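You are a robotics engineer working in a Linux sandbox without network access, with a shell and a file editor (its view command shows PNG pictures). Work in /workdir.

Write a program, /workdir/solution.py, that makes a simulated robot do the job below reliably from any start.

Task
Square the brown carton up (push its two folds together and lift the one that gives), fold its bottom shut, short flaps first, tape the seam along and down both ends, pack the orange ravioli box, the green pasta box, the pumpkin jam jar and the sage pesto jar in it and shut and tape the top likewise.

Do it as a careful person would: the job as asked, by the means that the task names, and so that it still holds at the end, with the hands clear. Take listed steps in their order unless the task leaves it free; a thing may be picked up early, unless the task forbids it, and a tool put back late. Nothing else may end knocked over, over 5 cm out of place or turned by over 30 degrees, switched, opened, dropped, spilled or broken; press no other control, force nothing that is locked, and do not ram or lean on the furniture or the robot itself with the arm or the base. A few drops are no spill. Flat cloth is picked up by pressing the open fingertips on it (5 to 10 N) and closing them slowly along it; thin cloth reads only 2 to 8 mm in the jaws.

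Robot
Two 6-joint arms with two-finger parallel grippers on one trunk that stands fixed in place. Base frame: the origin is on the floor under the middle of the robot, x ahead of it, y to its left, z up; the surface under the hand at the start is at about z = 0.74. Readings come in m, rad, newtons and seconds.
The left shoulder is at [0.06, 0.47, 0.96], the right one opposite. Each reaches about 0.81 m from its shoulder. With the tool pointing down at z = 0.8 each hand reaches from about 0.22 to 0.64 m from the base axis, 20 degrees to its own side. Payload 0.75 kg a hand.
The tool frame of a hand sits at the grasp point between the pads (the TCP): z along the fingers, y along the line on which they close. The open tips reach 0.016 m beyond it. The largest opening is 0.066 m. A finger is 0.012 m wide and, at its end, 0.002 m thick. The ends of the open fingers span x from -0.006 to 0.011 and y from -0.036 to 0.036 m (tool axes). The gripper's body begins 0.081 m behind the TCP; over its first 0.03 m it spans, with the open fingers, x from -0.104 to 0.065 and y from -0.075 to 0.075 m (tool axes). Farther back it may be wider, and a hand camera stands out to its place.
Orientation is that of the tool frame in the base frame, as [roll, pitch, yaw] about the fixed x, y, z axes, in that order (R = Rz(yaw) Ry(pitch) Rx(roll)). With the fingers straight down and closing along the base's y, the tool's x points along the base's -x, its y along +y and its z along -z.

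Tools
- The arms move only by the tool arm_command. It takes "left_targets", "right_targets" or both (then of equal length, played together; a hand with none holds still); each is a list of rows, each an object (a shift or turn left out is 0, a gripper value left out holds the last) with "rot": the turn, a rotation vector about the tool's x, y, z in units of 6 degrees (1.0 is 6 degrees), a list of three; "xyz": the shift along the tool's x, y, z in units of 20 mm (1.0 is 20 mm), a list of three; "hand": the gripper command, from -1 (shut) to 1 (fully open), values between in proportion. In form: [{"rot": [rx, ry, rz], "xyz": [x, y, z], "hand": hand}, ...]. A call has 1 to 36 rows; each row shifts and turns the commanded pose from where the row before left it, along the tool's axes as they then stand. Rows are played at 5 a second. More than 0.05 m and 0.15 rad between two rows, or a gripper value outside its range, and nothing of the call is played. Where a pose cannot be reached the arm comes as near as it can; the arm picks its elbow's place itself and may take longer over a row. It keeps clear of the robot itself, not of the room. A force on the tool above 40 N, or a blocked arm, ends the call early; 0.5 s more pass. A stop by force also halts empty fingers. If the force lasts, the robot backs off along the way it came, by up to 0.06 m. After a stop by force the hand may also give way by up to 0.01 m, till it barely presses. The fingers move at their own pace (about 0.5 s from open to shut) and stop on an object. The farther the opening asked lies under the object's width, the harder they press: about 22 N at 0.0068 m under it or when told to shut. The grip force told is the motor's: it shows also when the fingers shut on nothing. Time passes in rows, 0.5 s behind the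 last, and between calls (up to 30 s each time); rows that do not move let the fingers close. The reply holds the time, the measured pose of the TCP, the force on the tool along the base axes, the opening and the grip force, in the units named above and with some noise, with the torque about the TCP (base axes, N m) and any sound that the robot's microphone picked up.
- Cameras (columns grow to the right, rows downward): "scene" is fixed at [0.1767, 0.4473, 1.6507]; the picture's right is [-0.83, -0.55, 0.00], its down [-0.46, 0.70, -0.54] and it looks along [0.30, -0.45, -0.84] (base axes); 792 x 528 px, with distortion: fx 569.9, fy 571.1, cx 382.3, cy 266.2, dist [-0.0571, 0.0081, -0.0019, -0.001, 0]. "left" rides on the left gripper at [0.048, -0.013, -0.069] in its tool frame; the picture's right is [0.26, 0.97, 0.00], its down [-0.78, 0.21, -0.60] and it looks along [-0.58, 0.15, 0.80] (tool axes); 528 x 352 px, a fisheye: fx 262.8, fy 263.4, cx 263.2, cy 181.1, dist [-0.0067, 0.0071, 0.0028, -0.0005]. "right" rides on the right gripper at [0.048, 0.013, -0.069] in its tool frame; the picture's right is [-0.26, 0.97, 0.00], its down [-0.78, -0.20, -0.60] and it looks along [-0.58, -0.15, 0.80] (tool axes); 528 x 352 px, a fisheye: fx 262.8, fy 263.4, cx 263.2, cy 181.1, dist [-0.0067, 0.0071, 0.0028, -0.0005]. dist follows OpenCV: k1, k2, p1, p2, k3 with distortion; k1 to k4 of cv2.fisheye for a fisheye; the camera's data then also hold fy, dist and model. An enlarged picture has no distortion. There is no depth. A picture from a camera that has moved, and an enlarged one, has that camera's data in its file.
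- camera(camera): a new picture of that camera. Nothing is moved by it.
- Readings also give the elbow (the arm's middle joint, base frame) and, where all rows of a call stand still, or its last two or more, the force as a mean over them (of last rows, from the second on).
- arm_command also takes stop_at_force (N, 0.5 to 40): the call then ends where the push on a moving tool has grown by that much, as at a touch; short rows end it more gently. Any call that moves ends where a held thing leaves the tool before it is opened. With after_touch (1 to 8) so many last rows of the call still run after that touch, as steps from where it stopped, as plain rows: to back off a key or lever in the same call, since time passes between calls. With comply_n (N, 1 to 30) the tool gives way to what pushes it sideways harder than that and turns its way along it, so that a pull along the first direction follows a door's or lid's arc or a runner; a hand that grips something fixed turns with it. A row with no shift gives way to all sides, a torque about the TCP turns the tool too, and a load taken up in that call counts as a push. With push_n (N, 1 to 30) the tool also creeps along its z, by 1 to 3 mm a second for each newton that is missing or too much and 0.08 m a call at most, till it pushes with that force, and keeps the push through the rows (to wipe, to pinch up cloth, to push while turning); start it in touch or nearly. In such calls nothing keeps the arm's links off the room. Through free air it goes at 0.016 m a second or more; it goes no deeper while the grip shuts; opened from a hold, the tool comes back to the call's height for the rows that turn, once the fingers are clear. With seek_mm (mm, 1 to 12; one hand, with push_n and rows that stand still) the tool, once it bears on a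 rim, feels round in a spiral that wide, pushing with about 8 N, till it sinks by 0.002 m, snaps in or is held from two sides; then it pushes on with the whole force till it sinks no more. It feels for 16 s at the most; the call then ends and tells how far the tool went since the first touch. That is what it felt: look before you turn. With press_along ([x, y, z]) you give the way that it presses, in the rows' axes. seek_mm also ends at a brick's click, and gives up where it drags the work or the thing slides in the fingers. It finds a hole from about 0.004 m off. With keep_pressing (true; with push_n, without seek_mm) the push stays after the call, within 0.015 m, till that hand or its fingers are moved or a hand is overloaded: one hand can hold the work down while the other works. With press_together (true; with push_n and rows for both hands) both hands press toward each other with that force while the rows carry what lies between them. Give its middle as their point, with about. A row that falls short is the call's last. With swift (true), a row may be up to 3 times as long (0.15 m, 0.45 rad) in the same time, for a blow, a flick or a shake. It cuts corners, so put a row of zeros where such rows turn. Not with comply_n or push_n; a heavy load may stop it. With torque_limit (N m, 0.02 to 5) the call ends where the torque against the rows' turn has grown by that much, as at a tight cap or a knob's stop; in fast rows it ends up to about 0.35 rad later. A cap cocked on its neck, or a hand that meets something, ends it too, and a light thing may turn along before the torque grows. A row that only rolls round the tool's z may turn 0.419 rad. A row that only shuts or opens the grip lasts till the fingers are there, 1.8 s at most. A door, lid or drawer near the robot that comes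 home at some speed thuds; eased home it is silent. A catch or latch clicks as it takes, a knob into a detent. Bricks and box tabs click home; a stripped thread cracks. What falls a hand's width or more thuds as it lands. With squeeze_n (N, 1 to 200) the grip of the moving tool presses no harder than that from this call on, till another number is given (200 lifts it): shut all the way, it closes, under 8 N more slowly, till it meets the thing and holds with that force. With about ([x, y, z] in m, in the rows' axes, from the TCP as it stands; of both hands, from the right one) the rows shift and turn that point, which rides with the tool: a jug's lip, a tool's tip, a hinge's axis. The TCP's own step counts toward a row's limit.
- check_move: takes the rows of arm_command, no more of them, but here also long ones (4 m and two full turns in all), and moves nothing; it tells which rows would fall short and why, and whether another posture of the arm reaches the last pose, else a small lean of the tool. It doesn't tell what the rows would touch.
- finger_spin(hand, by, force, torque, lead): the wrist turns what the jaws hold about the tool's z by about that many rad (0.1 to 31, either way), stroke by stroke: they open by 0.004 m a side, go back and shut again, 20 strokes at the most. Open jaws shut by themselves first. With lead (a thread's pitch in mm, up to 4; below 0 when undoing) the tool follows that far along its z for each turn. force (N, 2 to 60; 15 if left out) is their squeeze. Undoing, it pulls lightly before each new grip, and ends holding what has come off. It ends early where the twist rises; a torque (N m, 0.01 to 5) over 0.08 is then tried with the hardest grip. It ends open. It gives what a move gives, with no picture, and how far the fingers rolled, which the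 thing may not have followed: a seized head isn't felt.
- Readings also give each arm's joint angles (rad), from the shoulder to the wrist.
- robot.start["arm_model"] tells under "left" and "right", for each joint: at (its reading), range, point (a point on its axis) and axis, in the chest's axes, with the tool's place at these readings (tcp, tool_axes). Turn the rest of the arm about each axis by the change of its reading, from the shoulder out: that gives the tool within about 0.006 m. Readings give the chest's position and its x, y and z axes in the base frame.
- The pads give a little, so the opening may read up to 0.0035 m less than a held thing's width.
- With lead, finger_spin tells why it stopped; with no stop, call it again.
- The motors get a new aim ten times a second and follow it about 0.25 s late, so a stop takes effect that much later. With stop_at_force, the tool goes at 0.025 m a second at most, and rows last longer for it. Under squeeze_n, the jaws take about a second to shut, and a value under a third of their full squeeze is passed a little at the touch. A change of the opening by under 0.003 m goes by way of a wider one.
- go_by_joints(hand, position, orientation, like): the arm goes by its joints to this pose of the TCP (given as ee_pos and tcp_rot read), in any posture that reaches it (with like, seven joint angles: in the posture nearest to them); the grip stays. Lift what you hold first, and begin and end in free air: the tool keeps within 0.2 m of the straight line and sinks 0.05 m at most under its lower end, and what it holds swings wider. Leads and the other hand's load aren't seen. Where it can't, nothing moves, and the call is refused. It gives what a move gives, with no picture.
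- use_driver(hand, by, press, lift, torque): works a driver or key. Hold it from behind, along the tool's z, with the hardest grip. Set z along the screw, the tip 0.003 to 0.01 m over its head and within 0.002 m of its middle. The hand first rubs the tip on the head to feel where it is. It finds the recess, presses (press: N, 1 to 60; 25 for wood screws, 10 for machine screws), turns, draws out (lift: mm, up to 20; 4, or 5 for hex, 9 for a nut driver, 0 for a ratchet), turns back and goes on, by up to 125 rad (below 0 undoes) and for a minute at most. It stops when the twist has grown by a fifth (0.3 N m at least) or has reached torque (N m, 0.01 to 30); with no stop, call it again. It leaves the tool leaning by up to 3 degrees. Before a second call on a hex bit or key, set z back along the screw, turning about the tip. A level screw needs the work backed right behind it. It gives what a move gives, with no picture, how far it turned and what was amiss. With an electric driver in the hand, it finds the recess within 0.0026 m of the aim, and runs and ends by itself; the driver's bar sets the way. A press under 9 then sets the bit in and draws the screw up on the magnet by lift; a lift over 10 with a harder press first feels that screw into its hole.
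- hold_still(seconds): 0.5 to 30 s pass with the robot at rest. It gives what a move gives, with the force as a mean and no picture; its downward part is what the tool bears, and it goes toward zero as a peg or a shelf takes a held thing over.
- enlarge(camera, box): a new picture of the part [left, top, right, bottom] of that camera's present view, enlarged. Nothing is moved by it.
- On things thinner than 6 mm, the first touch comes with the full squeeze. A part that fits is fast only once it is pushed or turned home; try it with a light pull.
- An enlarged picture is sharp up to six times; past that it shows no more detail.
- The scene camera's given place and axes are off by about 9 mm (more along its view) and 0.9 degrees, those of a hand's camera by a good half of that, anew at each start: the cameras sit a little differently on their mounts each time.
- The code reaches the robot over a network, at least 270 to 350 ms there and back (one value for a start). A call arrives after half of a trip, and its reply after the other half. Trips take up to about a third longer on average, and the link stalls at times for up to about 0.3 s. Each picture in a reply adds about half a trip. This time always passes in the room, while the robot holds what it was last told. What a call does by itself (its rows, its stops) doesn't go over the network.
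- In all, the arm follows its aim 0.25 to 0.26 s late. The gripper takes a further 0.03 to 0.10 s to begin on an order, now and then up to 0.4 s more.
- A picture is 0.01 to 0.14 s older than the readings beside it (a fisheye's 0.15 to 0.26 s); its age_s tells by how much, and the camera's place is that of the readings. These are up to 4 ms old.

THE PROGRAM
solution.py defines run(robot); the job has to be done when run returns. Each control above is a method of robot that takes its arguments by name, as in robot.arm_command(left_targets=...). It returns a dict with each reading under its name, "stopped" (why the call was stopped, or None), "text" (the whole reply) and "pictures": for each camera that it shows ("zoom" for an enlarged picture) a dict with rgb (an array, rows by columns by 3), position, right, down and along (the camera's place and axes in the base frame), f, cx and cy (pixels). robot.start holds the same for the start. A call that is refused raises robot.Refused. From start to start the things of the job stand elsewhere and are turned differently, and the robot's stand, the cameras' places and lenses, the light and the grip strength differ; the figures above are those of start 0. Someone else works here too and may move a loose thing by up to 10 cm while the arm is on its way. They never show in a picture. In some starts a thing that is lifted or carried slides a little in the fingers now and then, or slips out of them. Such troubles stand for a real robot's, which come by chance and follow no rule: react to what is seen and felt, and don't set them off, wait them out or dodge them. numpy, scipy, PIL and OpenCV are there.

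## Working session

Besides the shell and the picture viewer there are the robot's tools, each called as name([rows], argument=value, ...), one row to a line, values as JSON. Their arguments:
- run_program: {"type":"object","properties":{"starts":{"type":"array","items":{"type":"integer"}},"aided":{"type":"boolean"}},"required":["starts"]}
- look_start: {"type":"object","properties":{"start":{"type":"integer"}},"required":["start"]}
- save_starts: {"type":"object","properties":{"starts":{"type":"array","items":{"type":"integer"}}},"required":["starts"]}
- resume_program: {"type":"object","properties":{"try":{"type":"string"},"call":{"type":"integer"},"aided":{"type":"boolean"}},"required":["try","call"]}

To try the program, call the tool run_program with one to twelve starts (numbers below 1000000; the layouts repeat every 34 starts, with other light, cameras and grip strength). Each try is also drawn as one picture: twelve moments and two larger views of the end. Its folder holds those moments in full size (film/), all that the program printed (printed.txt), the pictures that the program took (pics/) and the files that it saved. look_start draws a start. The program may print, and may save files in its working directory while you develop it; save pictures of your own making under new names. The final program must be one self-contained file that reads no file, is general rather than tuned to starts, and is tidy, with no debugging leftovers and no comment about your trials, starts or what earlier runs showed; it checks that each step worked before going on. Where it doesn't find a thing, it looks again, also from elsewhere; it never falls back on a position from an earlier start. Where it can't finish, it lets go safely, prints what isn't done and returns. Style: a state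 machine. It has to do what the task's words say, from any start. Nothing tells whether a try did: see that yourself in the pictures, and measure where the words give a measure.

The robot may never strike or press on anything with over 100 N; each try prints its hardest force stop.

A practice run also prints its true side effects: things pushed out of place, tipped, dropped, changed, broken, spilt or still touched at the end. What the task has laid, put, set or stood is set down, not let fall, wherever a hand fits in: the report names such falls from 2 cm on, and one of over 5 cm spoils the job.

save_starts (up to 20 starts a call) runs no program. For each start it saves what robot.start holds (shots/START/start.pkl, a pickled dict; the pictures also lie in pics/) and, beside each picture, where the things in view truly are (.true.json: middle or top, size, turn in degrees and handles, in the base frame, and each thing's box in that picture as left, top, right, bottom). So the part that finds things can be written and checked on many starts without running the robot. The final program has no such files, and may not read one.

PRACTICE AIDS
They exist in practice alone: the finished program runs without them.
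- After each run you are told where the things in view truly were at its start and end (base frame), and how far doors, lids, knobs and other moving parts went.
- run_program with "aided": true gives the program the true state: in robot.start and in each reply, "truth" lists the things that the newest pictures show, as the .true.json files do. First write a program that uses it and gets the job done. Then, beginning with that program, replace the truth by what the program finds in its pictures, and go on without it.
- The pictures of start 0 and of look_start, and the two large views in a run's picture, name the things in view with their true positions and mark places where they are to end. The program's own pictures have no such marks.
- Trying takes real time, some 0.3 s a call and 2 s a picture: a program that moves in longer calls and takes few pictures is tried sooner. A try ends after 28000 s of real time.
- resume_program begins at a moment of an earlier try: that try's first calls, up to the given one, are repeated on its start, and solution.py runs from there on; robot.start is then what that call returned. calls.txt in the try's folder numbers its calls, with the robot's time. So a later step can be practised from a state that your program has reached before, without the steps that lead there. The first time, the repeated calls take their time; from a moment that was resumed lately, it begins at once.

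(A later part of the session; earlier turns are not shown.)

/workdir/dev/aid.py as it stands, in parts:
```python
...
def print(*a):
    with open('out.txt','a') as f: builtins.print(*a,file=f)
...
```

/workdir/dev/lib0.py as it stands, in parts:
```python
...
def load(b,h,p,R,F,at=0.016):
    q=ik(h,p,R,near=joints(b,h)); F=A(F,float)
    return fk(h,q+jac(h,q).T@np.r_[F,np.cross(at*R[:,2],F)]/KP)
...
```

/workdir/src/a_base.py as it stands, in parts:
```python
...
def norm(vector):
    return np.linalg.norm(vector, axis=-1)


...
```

```bash
cd /workdir && cat dev/aid.py dev/truth_eyes.py dev/fake_eyes.py dev/fake.py mk dev/lay.py dev/mont.py; sed -n 1,60p dev/lib0.py
```

```text
# ---- development only
import pickle, base64
np.set_printoptions(precision=3, suppress=True, linewidth=200)
import builtins
def print(*a):
    with open('out.txt','a') as f: builtins.print(*a,file=f)
LOG=[]; SNAP=[]; TRUTH={}; SEEN={}; COUNT=[0]
def mm(p): return (np.array(p)*1000).round().astype(int)
def pack(o):
    if isinstance(o,(Place,Aim,Hold)) or type(o).__name__ in globals().get('PLAIN',()): return {'__c':type(o).__name__,**{k:pack(v) for k,v in vars(o).items()}}
    if isinstance(o,dict): return {k:pack(v) for k,v in o.items()}
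    if isinstance(o,(list,tuple)): return type(o)(pack(v) for v in o)
    return o
def unpack(o):
    if isinstance(o,dict) and '__c' in o:
        x=object.__new__(globals()[o['__c']]); vars(x).update({k:unpack(v) for k,v in o.items() if k!='__c'}); return x
    if isinstance(o,dict): return {k:unpack(v) for k,v in o.items()}
    if isinstance(o,(list,tuple)): return type(o)(unpack(v) for v in o)
    return o
def memory(job):
    own=lambda o:pack({k:v for k,v in vars(o).items() if not isinstance(v,(Rig,Arm,Eyes)) and k!='robot'})
    return pickle.dumps({'job':own(job),'eyes':own(job.eyes),'left':own(job.left),'right':own(job.right),'n':COUNT[0],'seen':SEEN})
_call=Rig.call
def call(self,control,**k):
    r=_call(self,control,**k); COUNT[0]+=1
    if 'truth' in r and r.get('pictures'): TRUTH.clear(); TRUTH.update({t['name']:t for t in r['truth']}); SEEN.update(TRUTH)
    LOG.append((COUNT[0],control,{a:b for a,b in k.items() if not a.endswith('targets')},{a:b for a,b in r.items() if a!='pictures'},{a.name:(a.aim.point,a.point,a.sag) for a in self.arms}))
    odd=[l[:140] for l in r['text'].split('\n') if l and not l.startswith(('left_','right_','chest','clock','stopped: None','stopped: no','stops so far','pic','left joints','right joints'))]
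    if control in('arm_command','go_by_joints') and (odd or r['stopped']): print('  !',COUNT[0],[o for o in odd if not o.startswith('stopped')],(r['stopped'] or '')[:90])
    if 'clock' in r: self.clock=r['clock']
    return r
Rig.call=call
def true_box():
    T=TRUTH; g=lambda k:T.get('brown carton'+k); W=[np.array(g(k)['centre']) if g(k) else None for k in('',' back wall',' left wall',' right wall')]
    if all(w is None for w in W): return None
    if g('') and g('')['tilt']<30 or g('') and g('')['tilt']>150: v=turn(Z,g('')['yaw'])@-X
    elif W[2] is not None and W[3] is not None: v=unit(level(W[2]-W[3]))
    elif g(''): v=turn(Z,g('')['yaw'])@-X
    else:
        k=[k for k in(' back wall',' left wall',' right wall') if g(k)][0]; v=unit(level(np.array(g(k)['centre'])-g(k)['pivot'])+1e-9)
        if k!=' back wall': v=np.cross(Z,v)
    if v@[-0.4,0.9,0]<0: v=-v
    if W[2] is not None and W[3] is not None: c=(W[2]+W[3])/2
    elif W[0] is not None and W[1] is not None: c=(W[0]+W[1])/2
    else: return None
    return Place(c,heading(v)-90)
def status():
    s=''.join(f" {''.join(w[0] for w in n.split()[2:])}={x['now']:.0f}" for n,x in sorted(TRUTH.items()) if 'now' in x and (abs(x['now'])>1.5) and 'back wall' not in n and 'right wall' not in n)
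    b=true_box(); k=TRUTH.get('brown carton',{})
    return s+(f" | {mm(b.middle)} {b.yaw:.0f}" if b else ' | ?')+f" t{k.get('tilt')}"
def note(self,tag,*v):
    if tag not in globals().get('QUIET',()) and self.state in globals().get('WATCH',(self.state,)):
        self.rig.call('camera',camera='scene')
        print(f"[{COUNT[0]}] {tag}",*[mm(x) if np.abs(x).max()<2 else np.round(x) for x in v],status(),'e',*[mm(a.point-a.aim.point) for a in self.rig.arms],gunline(self))
def gunline(self):
    if self.right.work is TIP or np.allclose(self.right.work,TIP) or 'red tape gun' not in TRUTH: return ''
    h=true_hold(self.right); b=true_box() or self.box; r=self.right.tcp+self.right.axes@h.roller
    return f"roller {mm(b.local(r)-Z*0.054)} slip {mm(h.roller-self.right.work)}"
def true_hold(arm):
    g=TRUTH['red tape gun']; p,R=arm.tcp,arm.axes; c=R.T@(np.array(g['centre'])-p); hd=R.T@(np.array(g['handles'][0])-p); d=unit(c-hd)
    G=turn(Z,180)@rotation(Y*np.arctan2(d[2],d[0]))@np.diag([-1.,1,-1]); G=G@rotation(Z*(np.arcsin(d@G[:,1])-np.arctan2(0.0167,0.0893)))
    return Hold(G,(c+hd)/2+G@(GUN_ROLLER-[-0.0446,-0.0083,0]))
Job.note=note
def run(robot):
    job=Job(robot); SEEN.update({t['name']:t for t in robot.start.get('truth',[])}); job.rig.clock=robot.start['clock']
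    if 'RESUME' in globals():
        m=pickle.loads(base64.b64decode(RESUME)); COUNT[0]=m['n']; SEEN.update(m['seen'])
        for k,o in(('job',job),('eyes',job.eyes),('left',job.left),('right',job.right)): vars(o).update(unpack(m[k]))
    if 'JUMP' in globals(): job.state=JUMP
    try:
        while job.state and not (job.state==globals().get('STOP') and SNAP):
            SNAP.append((COUNT[0],job.state,memory(job))); was=job.state; job.step()
            print(f'== {was} done [{COUNT[0]}] {job.rig.clock:.0f}s',status())
        SNAP.append((COUNT[0],job.state,memory(job)))
    except Trouble as t: print('TROUBLE',t)
    finally: pickle.dump({'log':LOG,'snap':SNAP},open('log.pkl','wb'))


class Eyes:
    def __init__(self, rig): self.rig=rig
    def snap(self,c='scene'): self.rig.call('camera',camera=c)
    def flat_carton(self):
        self.snap(); t=SEEN['brown carton']; p=Place(at_height(t['centre'],TABLE),t['yaw']+90); return Place(p.point(0,-0.075),p.yaw)
    def board(self):
        t=SEEN['gift board']; return Place(at_height(t['centre'],TABLE),t['yaw'])
    def table_edge(self,flat): return min(0.31,flat.middle[0]-0.15)
    def carton(self,guess):
        self.snap(); b=true_box()
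        if b is None: print('carton unseen'); return guess
        print('   carton',mm(b.middle),round(b.yaw),'off',mm(b.middle-guess.middle),round(b.yaw-guess.yaw),status())
        return Place(at_height(b.middle,guess.middle[2]),b.yaw)
    def gun(self):
        self.snap('right'); t=SEEN['red tape gun']; return Place(t['centre'],t['yaw'])
    def gun_in_hand(self):
        for c in('scene','right','left'):
            self.snap(c)
            if 'red tape gun' in TRUTH: h=true_hold(self.rig.right); print('   hold',mm(h.roller)); return h
        print('gun unseen'); return Hold(turn(Z,180)@turn(Y,47)@np.diag([-1.,1,-1]),[0.137,0.044,0.135])
Job.note=lambda *a:None
def _flat(self,*a):
    import sys; g=sys._getframe(1).f_locals.get('goal')
    if g: return g
    t=FAKE.T.get('brown carton',{'centre':[.45,-.13,0],'yaw':-90}); p=Place(at_height(t['centre'],TABLE),t['yaw']+90); return Place(p.point(0,-0.075),p.yaw)
def _board(self): t=FAKE.T.get('gift board',{'centre':[.5,.22,0],'yaw':0}); return Place(at_height(t['centre'],TABLE),t['yaw'])
Eyes.flat_carton=_flat; Eyes.board=_board; Eyes.carton=lambda self,g,*a,**k:g
Eyes.gun=lambda self:Place([0.45,-0.48,0.769],12)
Eyes.gun_in_hand=lambda self,*a:Hold(turn(Z,180)@turn(Y,47)@np.diag([-1.,1,-1]),[0.137,0.044,0.135])
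Eyes.table_edge=lambda self,flat:min(0.31,flat.middle[0]-0.15)
# dry run of solution.py against a kinematic stand-in: fake.py START... | fake.py -r
import sys,glob,pickle,runpy,os,json,io,contextlib,numpy as np
sys.path.insert(0,'/workdir/dev'); import lib0 as L
from scipy.spatial.transform import Rotation as Rot
class Fake:
    class Refused(Exception): pass
    def __init__(s,a):
        log=[]
        if a=='-r':
            run,n=open('/workdir/tmp/resume').read().split(); log=[e for e in pickle.load(open(f'/workdir/{run}/log.pkl','rb'))['log'] if e[0]<=int(n)]; a=run.split('start')[-1]
        s.st=st=int(a); s.start=pickle.load(open(f'/workdir/shots/{st%34}/start.pkl','rb')); s.pics=dict(s.start['pictures']); s.T={}
        for f in glob.glob(f'/workdir/shots/{st%34}/pics/*.true.json'): s.T.update({t['name']:t for t in json.load(open(f))['things']})
        for e in log: s.start.update(e[3]); s.T.update({t['name']:t for t in e[3].get('truth',[])})
        s.start['truth']=list(s.T.values()); s.r=dict(s.start); s.clock=0; s.n=0; s.said=set()
        s.P={h:(np.array(s.r[h+'_ee_pos']),Rot.from_euler('xyz',s.r[h+'_tcp_rot']).as_matrix()) for h in L.SIDES}
        s.q={h:np.array(s.r[h+'_joint angles'])[[0,1,3,4,5,6]] for h in L.SIDES}
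    def reply(s,dt=0.4,**k):
        s.clock+=dt; r=dict(s.r,text='',stopped=None,clock=s.clock,pictures={}); r.update(k)
        for h in L.SIDES:
            r[h+'_ee_pos']=s.P[h][0].tolist(); r[h+'_tcp_rot']=Rot.from_matrix(s.P[h][1]).as_euler('xyz').tolist(); q=s.q[h].tolist(); r[h+'_joint angles']=q[:2]+[0]+q[2:]
        return r
    def say(s,key,*t):
        if key not in s.said: s.said.add(key); print('FAKE',s.st,*key,*t,file=sys.__stdout__)
    def arm_command(s,**k):
        s.n+=1; st=sys._getframe(1)
        while st and st.f_code.co_name!='step': st=st.f_back
        st=st.f_locals['self'].state if st else ''
        for i in range(36):
          for h in L.SIDES:
            rows=k.get(h+'_targets',[])
            if i<len(rows):
                row=rows[i]; d=np.array(row['xyz'])*0.02; w=np.radians(6)*np.array(row['rot']); p,R=s.P[h]
                if np.linalg.norm(d)>0.05 or np.linalg.norm(w)>0.15: s.say((st,h,'step'),d,w)
                s.P[h]=(p+R@d,R@L.rmat(w)); q=L.ik(h,*s.P[h],near=s.q[h])
                if L.reach(h,*s.P[h])>0.592: s.say((st,h,'reach'),round(L.reach(h,*s.P[h]),3),(s.P[h][0]*1000).round())
                if q is not None:
                    if L.margin(q)<0.03: s.say((st,h,'limit'),q.round(2))
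                    if np.abs(q-s.q[h]).max()>0.6: s.say((st,h,'jump'),s.q[h].round(2),q.round(2))
                    s.q[h]=q
        return s.reply(0.85+0.2*max(len(k.get(h+'_targets',[])) for h in L.SIDES))
    def go_by_joints(s,hand,position,orientation,like):
        s.P[hand]=(np.array(position),Rot.from_euler('xyz',orientation).as_matrix()); s.q[hand]=np.delete(like,2); s.say((hand,'flip',s.n),s.q[hand].round(2)); return s.reply(4)
    def camera(s,camera): return s.reply(pictures={camera:s.pics[camera]})
    def enlarge(s,camera,box): return s.reply(pictures={'zoom':s.pics[camera]})
    def hold_still(s,seconds): return s.reply(seconds)
os.chdir('/workdir/tmp')
for a in sys.argv[1:]:
    F=Fake(a); G=runpy.run_path('/workdir/solution.py')['run'].__globals__ if 0 else {}
    exec(compile(open('/workdir/solution.py').read(),'solution.py','exec'),G); exec(open('/workdir/dev/fake_eyes.py').read(),G); G['FAKE']=F
    with contextlib.redirect_stdout(io.StringIO()) as o: G['run'](F)
    print('FAKE',a,'done',round(F.clock),'s',F.n,'calls',open('out.txt').read().strip().split('\n')[-1][:60])
#!/usr/bin/env python3
# mk [-r RUN STATE[:k]] [-s STOP] [-j JUMP] [-w watch,states] [-t] extra files...
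import sys,glob,pickle,py_compile,os,base64
os.chdir('/workdir'); a=sys.argv[1:]; head=''; eyes='src/b_eyes.py'
while a and a[0].startswith('-'):
    o=a.pop(0)
    if o=='-r':
        run=sorted(glob.glob(f'runs/{a.pop(0)}*'))[-1]; name,_,k=a.pop(0).partition(':')
        n,st,m=[s for s in pickle.load(open(run+'/log.pkl','rb'))['snap'] if s[1]==name][int(k or 0)]
        head+=f'RESUME={base64.b64encode(m)!r}\n'; print('resume',run,'call',n); open('tmp/resume','w').write(f'{run} {n}')
    if o=='-s': head+=f'STOP={a.pop(0)!r}\n'
    if o=='-j': head+=f'JUMP={a.pop(0)!r}\n'
    if o=='-w': head+=f'WATCH={a.pop(0).split(",")!r}\n'
    if o=='-t': eyes='dev/truth_eyes.py'
open('solution.py','w').write(''.join(open(f).read() for f in['src/a_base.py',eyes,'src/c_moves.py','src/d_job.py','dev/aid.py']+a)+head)
py_compile.compile('solution.py',doraise=True)
import sys,json,glob,pickle; sys.path.insert(0,'dev')
from lib0 import *
def truth(s):
    T={}
    for f in glob.glob(f'shots/{s}/pics/*.true.json'):
        d=json.load(open(f))
        for t in (d if isinstance(d,list) else d.get('things',d)): T[t['name']]=t
    return T
if __name__=='__main__':
    tiles=[]
    for s in range(34):
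        st=pickle.load(open(f'shots/{s}/start.pkl','rb')); c=st['pictures']['scene']; T=truth(s); k=200
        xs=0.95-np.arange(190)/k; ys=0.6-np.arange(270)/k; P=np.stack(np.broadcast_arrays(xs[:,None],ys[None],0.74),-1).reshape(-1,3)
        uv=project(c,P).reshape(190,270,2).astype('f4'); im=cv2.remap(c['rgb'],uv[...,0],uv[...,1],1)
        px=lambda p:(int((0.6-p[1])*k),int((0.95-p[0])*k))
        for n,t in T.items():
            if 'size' in t and 'centre' in t:
                R=rot(Z,t['yaw']); a,b=t['size'][:2]; cc=A(t['centre'])
                if n=='brown carton': cc=cc+R[:,0]*0.075; a,b=0.37,0.255
                cv2.polylines(im,[A([px(cc+R@[i*a/2,j*b/2,0]) for i,j in((1,1),(1,-1),(-1,-1),(-1,1))])],1,(0,255,255) if 'carton' in n else (255,0,255))
        cv2.circle(im,px([0.35,0]),3,(255,0,0),-1); cv2.circle(im,px(SH['left']),int(.65*k),(0,255,0)); cv2.putText(im,str(s),(2,14),0,.5,(255,255,0),2); tiles.append(im)
    tiles+=[tiles[0]*0]*2
    cv2.imwrite('tmp/a.png',np.vstack([np.hstack(tiles[i:i+6]) for i in range(0,36,6)])[:,:,::-1])
import sys,glob
from PIL import Image,ImageDraw
# mont.py run cols width patterns...
run=sorted(glob.glob(f'/workdir/runs/{sys.argv[1]}*'))[-1] if sys.argv[1]!='.' else sorted(glob.glob('/workdir/runs/*'))[-1]
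cols=int(sys.argv[2]); w=int(sys.argv[3]); fs=[]
for p in sys.argv[4:]: fs+=sorted(glob.glob(f'{run}/pics/{p}*.png') or glob.glob(f'{run}/{p}*.png'))
h=w*2//3; W=Image.new('RGB',(cols*w,h*((len(fs)+cols-1)//cols)))
for j,f in enumerate(fs):
    im=Image.open(f).convert('RGB'); k=min(w/im.width,h/im.height); im=im.resize((int(im.width*k),int(im.height*k)),Image.LANCZOS)
    ImageDraw.Draw(im).text((2,2),f.split('/')[-1][:-4],fill=(0,255,0),font_size=14); W.paste(im,((j%cols)*w,(j//cols)*h))
W.save('/workdir/tmp/a.png'); print(run,len(fs))
import time, pickle, json
import numpy as np, cv2
from scipy.spatial.transform import Rotation as Rot
np.set_printoptions(precision=4, suppress=True, linewidth=160)
A=np.array
X,Y,Z=np.eye(3)
def unit(v): v=A(v,float); return v/np.linalg.norm(v)
def rot(axis,deg): return Rot.from_rotvec(unit(axis)*np.radians(deg)).as_matrix()
def rvec(R): return Rot.from_matrix(R).as_rotvec()
def rmat(v): return Rot.from_rotvec(v).as_matrix()
def tool(z,x):
    z=unit(z); x=unit(A(x,float)-z*(z@A(x,float))); return np.c_[x,np.cross(z,x),z]
def down(yaw=0): return rot(Z,yaw)@np.diag([-1.,1,-1])
SIDES=('left','right')
class Bot:
    def __init__(s,robot):
        s.r=robot; s.last=robot.start; s.cmd={}; s.grip={}; s.n=0; s.log=[]; s.seen={}
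        for h in SIDES: s.sync(h); s.grip[h]=None
        try:
            st=RESUME
            for h in SIDES: s.cmd[h]=(A(st[h][0]),rmat(st[h][1]))
            s.n=st['n']
        except NameError: pass
    def pose(s,h): return A(s.last[h+'_ee_pos']),Rot.from_euler('xyz',s.last[h+'_tcp_rot']).as_matrix()
    def sync(s,h): s.cmd[h]=s.pose(h)
    def call(s,name,**k):
        r=getattr(s.r,name)(**k); s.n+=1
        if 'left_ee_pos' in r: s.last=r
        if 'truth' in r: s.truth={t['name']:t for t in r['truth']}; s.seen.update(s.truth)
        s.log.append((s.n,name,k,{a:b for a,b in r.items() if a not in('pictures',)},{h:s.cmd[h] for h in SIDES}))
        return r
    def save(s): pickle.dump(s.log,open('log.pkl','wb'))
    def play(s,paths,**k):
        n=max(len(p) for p in paths.values()); r=None
        for i in range(0,n,36):
            kw=dict(k)
            for h,path in paths.items():
                path=list(path)+[path[-1]]*(n-len(path)); rows=[]
                p,R=s.cmd[h]
                for q,Q,g in path[i:i+36]:
                    row={'xyz':(R.T@(q-p)/0.02).tolist(),'rot':(rvec(R.T@Q)/np.radians(6)).tolist()}
                    if g is not None: row['hand']=float(g)
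                    rows.append(row); p,R=q,Q
                kw[h+'_targets']=rows; s.cmd[h]=(p,R)
            r=s.call('arm_command',**kw)
            if 'out of reach' in r['text']:
                print('  REACH',s.n,[l[:150] for l in r['text'].split('\n') if 'out of reach' in l])
                for h in paths: s.sync(h)
                break
            snd=[l for l in r['text'].split('\n') if not l.startswith(('left','right','chest','clock','stopped','stops so far'))]
            if snd: print('  NOTE',s.n,snd)
            if r['stopped']:
                print('  STOP',s.n,r['stopped'][:110])
                for h in paths: s.sync(h)
                break
        return r
    def line(s,h,*way,step=0.03,turn=0.12,g=None,n=None):
        p,R=s.cmd[h]; out=[]
        for q,Q in way:
            q=p if q is None else A(q,float); Q=R if Q is None else Q
```

```bash
cd /workdir && ls runs/036 runs/036/* | head -60; cat runs/036*14*/calls.txt 2>/dev/null | head -30; ls runs | tail -12
```

```text
1 1.2 s arm_command
2 4.5 s arm_command
3 5.0 s camera
4 5.5 s camera
5 9.8 s arm_command
6 12.0 s arm_command
7 13.3 s arm_command
8 14.6 s arm_command
9 16.1 s arm_command
10 18.0 s arm_command
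11 19.6 s arm_command
12 19.9 s camera
13 22.2 s arm_command
14 22.6 s camera
15 24.9 s arm_command
16 25.4 s camera
17 29.4 s arm_command
18 29.9 s camera
19 32.0 s arm_command
20 34.1 s arm_command
21 34.5 s camera
22 60.6 s hold_still
23 86.5 s hold_still
24 89.7 s arm_command
25 90.2 s camera
26 92.7 s arm_command
27 94.3 s arm_command
28 96.2 s arm_command
29 100.2 s arm_command
30 100.6 s camera
029_start14
030_start14
031_start14
032_start14
033_start14
034_start14
035_start14
036_start0
036_start1
036_start14
036_start24
036_start30ls: cannot access 'runs/036': No such file or directory
ls: cannot access 'runs/036/*': No such file or directory
```

View /workdir/start0/pics/000_scene.png

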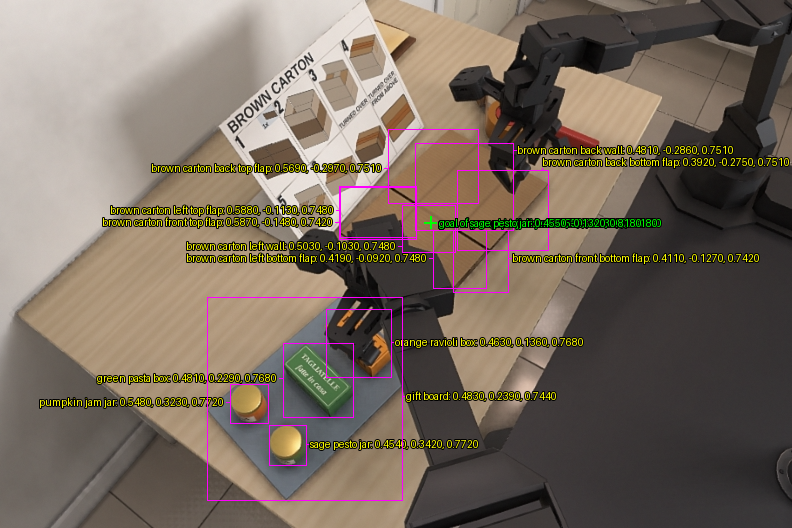

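```bash
cd /workdir && for s in 14 0 24 30; do echo "--- $s"; cut -c1-230 runs/036_start$s/out.txt; done; wc -l runs/036_start14/calls.txt; ls runs/036_start14/pics | tr '\n' ' '
```

```text
--- 14
--- 0
--- 24
--- 30
69 runs/036_start14/calls.txt
000_left.json 000_left.png 000_right.json 000_right.png 000_scene.json 000_scene.png 003_scene.json 003_scene.png 004_scene.json 004_scene.png 014_scene.json 014_scene.png 016_scene.json 016_scene.png 018_scene.json 018_scene.png 020_scene.json 020_scene.png 023_scene.json 023_scene.png 029_scene.json 029_scene.png 035_scene.json 035_scene.png 042_scene.json 042_scene.png 046_scene.json 046_scene.png 048_scene.json 048_scene.png 053_scene.json 053_scene.png 060_scene.json 060_scene.png 062_scene.json 062_scene.png 064_scene.json 064_scene.png 069_scene.json 069_scene.png 078_scene.json 078_scene.png cut: runs/036_start14/out.txt: No such file or directory
cut: runs/036_start0/out.txt: No such file or directory
cut: runs/036_start24/out.txt: No such file or directory
cut: runs/036_start30/out.txt: No such file or directory
```

```bash
cd /workdir && python3 - <<'E'
import json,glob
d=json.load(open('shots/14/pics/000_scene.true.json'))
for t in d['things']: print({k:v for k,v in t.items() if k!='box'})
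E
sed -n 60,196p dev/lib0.py | grep -n "def " 
```

```text
{'name': 'brown carton', 'centre': [0.369, -0.03, 0.742], 'size': [0.22, 0.101, 0.004], 'yaw': -72.0, 'tilt': 0, 'foot_top_z': [0.74, 0.743]}
{'name': 'orange ravioli box', 'centre': [0.518, 0.282, 0.768], 'size': [0.11, 0.052, 0.04], 'yaw': -83.0, 'tilt': 0, 'foot_top_z': [0.748, 0.788]}
{'name': 'brown carton inside', 'top': [0.327, -0.044, 0.818], 'size': [0.208, 0.138], 'yaw': -72.0}
{'name': 'green pasta box', 'centre': [0.424, 0.271, 0.768], 'size': [0.11, 0.052, 0.04], 'yaw': -83.0, 'tilt': 0, 'foot_top_z': [0.748, 0.788]}
{'name': 'pumpkin jam jar', 'centre': [0.314, 0.306, 0.772], 'size': [0.05, 0.05, 0.048], 'yaw': -83.0, 'tilt': 0, 'foot_top_z': [0.748, 0.796]}
{'name': 'sage pesto jar', 'centre': [0.325, 0.211, 0.772], 'size': [0.05, 0.05, 0.048], 'yaw': -83.0, 'tilt': 0, 'foot_top_z': [0.748, 0.796]}
{'name': 'gift board', 'centre': [0.414, 0.27, 0.744], 'size': [0.2, 0.3, 0.008], 'yaw': -83.0, 'tilt': 0, 'foot_top_z': [0.74, 0.748]}
{'name': 'brown carton left wall', 'centre': [0.358, 0.004, 0.748], 'moves': 'turns', 'axis': [-0.95, -0.32, 0.0], 'pivot': [0.382, -0.067, 0.749], 'now': 2.0, 'shut_open': [90.0, 0.0]}
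{'name': 'brown carton left bottom flap', 'centre': [0.278, -0.023, 0.748], 'handles': [[0.257, -0.055, 0.749]], 'moves': 'turns', 'axis': [0.31, -0.95, 0.03], 'pivot': [0.314, -0.011, 0.748], 'now': 0.0, 'shut_open': [90.0, 0.0]}
{'name': 'brown carton front bottom flap', 'centre': [0.285, -0.058, 0.742], 'handles': [[0.246, -0.033, 0.742]], 'moves': 'turns', 'axis': [-0.32, 0.95, 0.0], 'pivot': [0.321, -0.046, 0.742], 'now': 0.0, 'shut_open': [90.0, 0.0]}
{'name': 'brown carton left top flap', 'centre': [0.439, 0.031, 0.748], 'handles': [[0.467, 0.04, 0.748]], 'moves': 'turns', 'axis': [-0.31, 0.95, -0.03], 'pivot': [0.403, 0.018, 0.748], 'now': 0.0, 'shut_open': [90.0, 0.0]}
{'name': 'brown carton front top flap', 'centre': [0.454, -0.002, 0.742], 'handles': [[0.482, 0.008, 0.742]], 'moves': 'turns', 'axis': [0.32, -0.95, 0.0], 'pivot': [0.417, -0.014, 0.742], 'now': 0.0, 'shut_open': [90.0, 0.0]}
{'name': 'brown carton back wall', 'centre': [0.417, -0.172, 0.751], 'moves': 'turns', 'axis': [-0.95, -0.32, 0.0], 'pivot': [0.451, -0.276, 0.749], 'now': 178.0, 'shut_open': [90.0, 0.0]}
{'name': 'brown carton back bottom flap', 'centre': [0.332, -0.2, 0.751], 'handles': [[0.315, -0.243, 0.751]], 'moves': 'turns', 'axis': [0.32, -0.95, 0.0], 'pivot': [0.369, -0.188, 0.751], 'now': 0.0, 'shut_open': [90.0, 0.0]}
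{'name': 'brown carton back top flap', 'centre': [0.501, -0.144, 0.751], 'handles': [[0.529, -0.134, 0.751]], 'moves': 'turns', 'axis': [-0.32, 0.95, 0.0], 'pivot': [0.465, -0.156, 0.751], 'now': 0.0, 'shut_open': [90.0, 0.0]}
{'name': 'brown carton right bottom flap', 'centre': [0.347, -0.232, 0.744], 'handles': [[0.311, -0.219, 0.744]], 'moves': 'turns', 'axis': [-0.31, 0.95, -0.03], 'pivot': [0.383, -0.22, 0.744], 'now': -0.0, 'shut_open': [90.0, 0.0]}
5:    def go(s,h,p=None,R=None,g=None,step=0.03,turn=0.12,n=None,**k):
7:    def go2(s,l,r,step=0.03,turn=0.12,gl=None,gr=None,**k):
10:    def rel(s,h,d,**k): return s.go(h,s.cmd[h][0]+A(d),None,**k)
11:    def hand(s,h,g,n=3,**k): return s.play({h:[(*s.cmd[h],g)]*n},**k)
12:    def show(s,tag='',hs=SIDES):
16:    def state(s): print('STATE',s.n,'RESUME=',{h:(s.cmd[h][0].round(5).tolist(),rvec(s.cmd[h][1]).round(5).tolist()) for h in SIDES})
17:    def pic(s,c): return s.call('camera',camera=c)['pictures'][c]
18:    def zoom(s,c,box): return s.call('enlarge',camera=c,box=[float(b) for b in box])['pictures']['zoom']
19:    def zoom_at(s,p,size,cam=None):
23:def project(c,P):
35:def rays(c,uv):
40:def on_plane(c,uv,z):
42:def run(robot):
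50:def reach(h,p,R): return np.linalg.norm(A(p)-0.1997*R[:,2]-SH[h])
51:def servo(b,h,p,R=None,it=2,g=None,**k):
57:def walls(b,tag='',c='scene'):
64:def lean(d,deg,x): return tool(-Z*np.cos(np.radians(deg))+unit(d)*np.sin(np.radians(deg)),x)
65:def tip(p,R): return A(p)-0.016*R[:,2]
66:def tipof(b,h): p,R=b.pose(h); return p+0.016*R[:,2]
68:def sethold(beta,gx0=-0.05,piv=0.0):
70:def gunpose(c,t,alpha,d=-Z):
73:def roller(b): p,R=b.pose('right'); return p+R@HOLD['r']
74:def inhand(b,tag=''):
79:def gunt(b,tag=''):
82:def rx(a): return rmat([a,0,0])
83:def ry(a): return rmat([0,a,0])
84:def rz(a): return rmat([0,0,a])
86:def fk(h,q,full=False):
90:def joints(b,h): q=b.last[h+'_joint angles']; return A(q[:2]+q[3:])
91:def ik(h,p,R,near=None):
101:def margin(q): return min((q-LO).min(),(HI-q).min())
102:def jpath(b,h,q1,g=None,step=0.03,turn=0.11,q0=None):
107:def jgo(b,h,p,R,g=None,**k):
109:def jac(h,q):
115:def load(b,h,p,R,F,at=0.016):
118:def frame(b):
120:def theta(b):
125:def mm(p): return (A(p)*1000).round().astype(int)
126:def clamp(b,p,Q,s,tau,gap,F=0,half=0.1135,off=(0,0,0),flip=1):
131:def both(b,fn,n,g=None,**k):
134:def angles(b,tag='',c='scene'):
```

```bash
cd /workdir && cat > dev/log.py <<'E'
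# log.py RUNDIR from to : calls with tips, forces, stretch
import sys,glob,pickle,numpy as np
from scipy.spatial.transform import Rotation as R
run=sorted(glob.glob(f'/workdir/runs/{sys.argv[1]}*'))[-1]; a,b=map(int,sys.argv[2:4]); hs=sys.argv[4:] or ['left','right']
for n,c,k,r,A in pickle.load(open(run+'/log.pkl','rb'))['log']:
    if a<=n<=b and c not in('camera','enlarge'):
        s=f'{n}'
        for h in hs:
            p=np.array(r[h+'_ee_pos']); M=R.from_euler('xyz',r[h+'_tcp_rot']).as_matrix(); w=p-0.1997*M[:,2]-[0.06,0.47 if h=='left' else -0.47,0.96]
            s+=f" | {(A[h][1]*1000).round().astype(int)} e{((A[h][1]-A[h][0])*1000).round().astype(int)} F{np.round(r[h+'_force']).astype(int)} s{np.linalg.norm(w)*1000:.0f}"
        print(' '.join(s.split()),(r['stopped'] or '')[:70])
E
for s in 0 24; do echo $s; python3 dev/log.py 036_start$s 12 33; done; echo 30;  python3 dev/log.py 036_start30 1 12
```

```text
0
12 | [ 265 420 1052] e[-5 0 2] F[ 4 -2 1] s371 | [ 495 -223 1030] e[ 2 -1 0] F[ 0 0 -5] s537 
13 | [ 265 422 1052] e[-5 2 2] F[-2 0 -1] s371 | [ 269 -421 1053] e[-1 -1 3] F[6 3 4] s374 
16 | [471 -10 899] e[ -2 -3 -21] F[-15 15 -3] s585 | [ 506 -405 914] e[-2 2 -6] F[-11 0 -1] s482 
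17 | [473 -11 757] e[ 0 -4 5] F[-5 4 3] s576 | [ 510 -402 755] e[1 5 3] F[4 1 5] s454 
18 | [474 -10 754] e[ 1 -4 2] F[ 1 -2 4] s576 | [ 507 -404 752] e[-1 3 0] F[1 2 6] s452 
19 | [474 -6 750] e[ 0 0 -2] F[-6 5 3] s575 | [ 507 -406 751] e[-1 1 -1] F[1 3 6] s453 
20 | [473 -5 745] e[0 2 5] F[-18 19 14] s577 | [ 508 -408 741] e[-1 -1 1] F[-7 2 12] s452 
21 | [473 -5 745] e[-1 0 0] F[ 7 -9 1] s575 | [ 505 -383 742] e[-1 -2 -1] F[11 -2 -3] s452 
22 | [478 -7 746] e[ 5 -3 1] F[-5 19 0] s574 | [ 501 -378 741] e[-4 4 -1] F[ 8 -14 -4] s451 
24 | [481 -8 746] e[ 3 -1 0] F[2 0 1] s577 | [ 498 -380 744] e[ -4 -3 -17] F[-3 -1 1] s450 stopped in row 4 (left hand): the force on the tool passed its limit a
26 | [484 -12 749] e[ 6 -5 4] F[-19 32 2] s580 | [ 499 -380 776] e[-2 -4 -6] F[ 11 -16 -4] s449 
28 | [485 -13 751] e[ 7 -6 5] F[-16 29 2] s580 | [ 500 -374 796] e[-1 -1 -5] F[ -1 -15 -2] s452 
30 | [482 1 753] e[ -3 14 -98] F[-14 16 2] s576 | [ 516 -337 847] e[ 8 -57 -20] F[ 6 -1 2] s477 stopped in row 12 (left hand): the force on the tool passed its limit 
32 | [472 9 749] e[ -12 23 -148] F[-13 13 1] s561 | [ 518 -299 869] e[ 15 -72 -6] F[4 0 3] s488 stopped in row 3 (left hand): the force on the tool passed its limit a
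24
12 | [ 266 422 1056] e[-4 2 6] F[ 3 -1 0] s376 | [ 410 -214 1031] e[ 5 -1 1] F[ 0 0 -5] s480 
13 | [ 267 423 1052] e[-3 3 2] F[2 0 4] s373 | [ 270 -421 1052] e[ 0 -1 2] F[6 2 2] s374 
16 | [337 -15 901] e[ -7 -3 -19] F[-5 9 0] s515 | [ 476 -385 917] e[-5 5 -3] F[-10 0 -1] s469 
17 | [342 -14 752] e[-2 -3 0] F[0 0 3] s493 | [ 480 -388 751] e[-1 1 -1] F[ 2 -1 4] s441 
18 | [342 -13 749] e[-2 -2 -3] F[ 3 -4 2] s491 | [ 480 -388 750] e[-1 1 -2] F[-1 0 4] s441 
19 | [342 -11 747] e[-2 1 -5] F[ 4 -5 1] s489 | [ 480 -388 749] e[-1 1 -3] F[-3 0 2] s441 
20 | [343 -11 746] e[-1 0 6] F[-2 2 9] s489 | [ 481 -390 742] e[ 0 -1 2] F[-7 -1 9] s441 
21 | [342 -9 746] e[-1 2 0] F[ 6 -12 -4] s488 | [ 472 -365 743] e[-1 1 -2] F[ 4 -3 -6] s436 
22 | [349 -17 749] e[ 6 -5 4] F[-8 20 -1] s488 | [ 467 -362 746] e[-5 4 2] F[ 18 -17 -7] s435 
24 | [354 -20 753] e[ 5 -3 3] F[ 4 -4 -1] s491 | [ 467 -368 756] e[ 0 -6 -10] F[-1 -1 2] s432 stopped in row 5 (left hand): the force on the tool passed its limit a
26 | [361 -41 773] e[ 13 -25 23] F[-4 5 0] s500 | [ 450 -339 783] e[-17 21 -3] F[10 2 -5] s431 
28 | [364 -43 896] e[ 3 -1 8] F[ 6 -10 -1] s466 | [ 443 -258 873] e[3 0 0] F[ 5 2 -4] s448 
30 | [364 -40 922] e[3 2 7] F[ 7 -10 -2] s452 | [ 429 -223 879] e[2 0 2] F[-4 -3 -3] s452 
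31 | [362 -39 940] e[1 2 2] F[ 7 -10 -3] s440 | [ 414 -181 880] e[1 2 1] F[ 0 -1 4] s451 
33 | [364 -38 944] e[2 4 6] F[ 3 -4 -2] s439 | [ 412 -180 877] e[ 0 3 -2] F[-1 -1 0] s451 
30
1 | [ 362 209 1027] e[0 0 0] F[ 1 -1 1] s492 | [ 282 -67 1032] e[ 0 -1 2] F[ -6 -11 -6] s544 
2 | [ 271 421 1053] e[1 1 3] F[ 7 -3 4] s376 | [ 270 -423 1051] e[ 0 -3 1] F[6 2 5] s374 
5 | [ 270 422 1052] e[0 2 2] F[ 6 -2 3] s375 | [ 395 -174 899] e[-7 9 -2] F[-7 -7 0] s463 
6 | [ 269 422 1052] e[-1 2 2] F[ 5 -1 2] s375 | [ 400 -182 762] e[-2 1 -4] F[1 1 3] s436 
7 | [ 269 422 1052] e[-1 2 2] F[ 6 -1 2] s375 | [ 399 -183 761] e[-3 0 -5] F[-2 -1 0] s436 
8 | [ 269 422 1052] e[-1 2 2] F[ 5 -1 1] s375 | [ 399 -184 762] e[-3 -2 -4] F[-3 -4 -1] s436 
9 | [ 269 422 1051] e[-1 2 1] F[ 4 -1 2] s375 | [ 403 -182 755] e[1 1 4] F[-3 -4 9] s436 
10 | [ 269 422 1051] e[-1 2 1] F[4 0 1] s375 | [ 401 -179 756] e[ 5 -4 5] F[8 5 0] s426 
11 | [ 269 422 1051] e[-1 2 1] F[3 0 2] s374 | [ 399 -177 785] e[ 2 -2 4] F[ 0 -1 -6] s428 
12 | [ 269 422 1051] e[-1 2 1] F[4 0 0] s374 | [ 399 -175 1033] e[2 0 3] F[ 1 0 -4] s512 
```

```bash
cd /workdir && python3 - <<'E'
import pickle,glob
for run in sorted(glob.glob('runs/036*')):
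    for n,c,k,r,A in pickle.load(open(run+'/log.pkl','rb'))['log']:
        if r.get('stopped'): print(run[-7:],n,r['stopped'][:330])
E
python3 dev/log.py 036_start14 5 20; python3 dev/log.py 036_start30 13 26
```

```text
_start0 24 stopped in row 4 (left hand): the force on the tool passed its limit at 40 N (the readings are from after the stop); the commanded pose is now the measured one
_start0 30 stopped in row 12 (left hand): the force on the tool passed its limit at 40 N (the readings are from after the stop); the commanded pose is now the measured one
_start0 32 stopped in row 3 (left hand): the force on the tool passed its limit at 40 N (the readings are from after the stop); the commanded pose is now the measured one
_start0 36 stopped in row 4 (left hand): the force on the tool passed its limit at 40 N (the readings are from after the stop); the commanded pose is now the measured one
_start1 21 stopped in row 3 (left hand): the force on the tool passed its limit at 40 N (the readings are from after the stop); the commanded pose is now the measured one
start24 24 stopped in row 5 (left hand): the force on the tool passed its limit at 40 N (the readings are from after the stop); the commanded pose is now the measured one
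start30 21 stopped in row 3 (right hand): the force on the tool passed its limit at 45 N (the readings are from after the stop); the commanded pose is now the measured one
start30 22 stopped in row 4 (right hand): the force on the tool passed its limit at 40 N (the readings are from after the stop); the commanded pose is now the measured one
5 | [331 88 915] e[ 0 0 -5] F[-6 7 -1] s436 | [ 452 -290 914] e[-3 4 -6] F[-9 -3 0] s461 
6 | [331 88 754] e[0 0 2] F[ 1 -3 3] s401 | [ 454 -290 752] e[-1 5 0] F[2 0 4] s432 
7 | [330 90 750] e[-1 2 -2] F[0 1 3] s401 | [ 453 -292 749] e[-2 3 -3] F[3 2 2] s431 
8 | [330 89 750] e[-1 1 -2] F[-2 2 2] s401 | [ 453 -294 748] e[-2 0 -4] F[5 1 0] s430 
9 | [329 90 741] e[-2 2 1] F[-4 8 13] s401 | [ 455 -294 742] e[0 0 2] F[2 2 3] s429 
10 | [328 89 741] e[0 0 0] F[ 3 -3 -4] s400 | [ 445 -271 742] e[-2 -1 -1] F[ 3 -2 -6] s429 
11 | [337 85 744] e[ 9 -5 3] F[-5 20 -3] s400 | [ 446 -275 743] e[-1 -6 0] F[ 11 -18 -7] s430 
13 | [348 80 747] e[11 -5 3] F[-15 30 3] s409 | [ 445 -280 765] e[-1 -6 2] F[ 14 -16 -4] s427 
15 | [351 77 749] e[14 -8 5] F[-14 29 3] s411 | [ 444 -278 785] e[-1 -5 2] F[ 4 -20 -1] s429 
17 | [354 75 849] e[ 3 -2 0] F[ 6 -6 -3] s387 | [ 436 -182 868] e[ 2 -4 1] F[-5 -5 -4] s472 
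19 | [354 75 896] e[ 3 -2 1] F[ 6 -6 -2] s368 | [ 423 -130 882] e[ 5 -3 7] F[ -9 -10 -2] s490 
20 | [352 76 934] e[ 0 -1 1] F[ 6 -6 -2] s349 | [402 -67 886] e[ 5 -1 7] F[-4 -6 1] s498 
13 | [ 267 420 1049] e[-3 0 -1] F[5 0 5] s372 | [ 271 -422 1053] e[ 1 -2 3] F[7 1 3] s376 
16 | [508 -1 913] e[-2 -6 -7] F[-12 11 -1] s588 | [ 287 -334 916] e[-3 -2 -4] F[ 0 -1 5] s273 
17 | [506 9 751] e[-4 4 -1] F[ 6 -4 1] s579 | [ 289 -326 753] e[-2 6 1] F[2 0 3] s222 
18 | [507 7 749] e[-3 2 -3] F[-15 13 4] s580 | [ 289 -331 752] e[-1 1 0] F[2 2 1] s219 
19 | [510 4 750] e[ 0 -1 -2] F[-17 14 3] s583 | [ 290 -333 752] e[ 0 -1 0] F[-1 0 2] s219 
20 | [511 4 749] e[ 1 -1 9] F[-14 16 15] s584 | [ 290 -333 743] e[ 0 -1 3] F[-15 -14 26] s218 
21 | [512 2 749] e[ 1 -2 1] F[ 5 -3 3] s587 | [ 290 -332 743] e[-14 -19 -1] F[-3 -4 11] s221 stopped in row 3 (right hand): the force on the tool passed its limit 
22 | [508 -3 751] e[-3 -7 3] F[-14 13 1] s585 | [ 293 -332 743] e[-11 -19 -1] F[2 2 2] s223 stopped in row 4 (right hand): the force on the tool passed its limit 
24 | [484 -33 757] e[-24 -29 6] F[ 15 -10 0] s585 | [ 318 -326 772] e[24 5 9] F[ 2 1 -5] s232 
26 | [482 -38 890] e[-1 -5 -1] F[ 5 -5 -4] s587 | [ 365 -231 872] e[ 7 -5 -1] F[-7 -6 -1] s354 
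```

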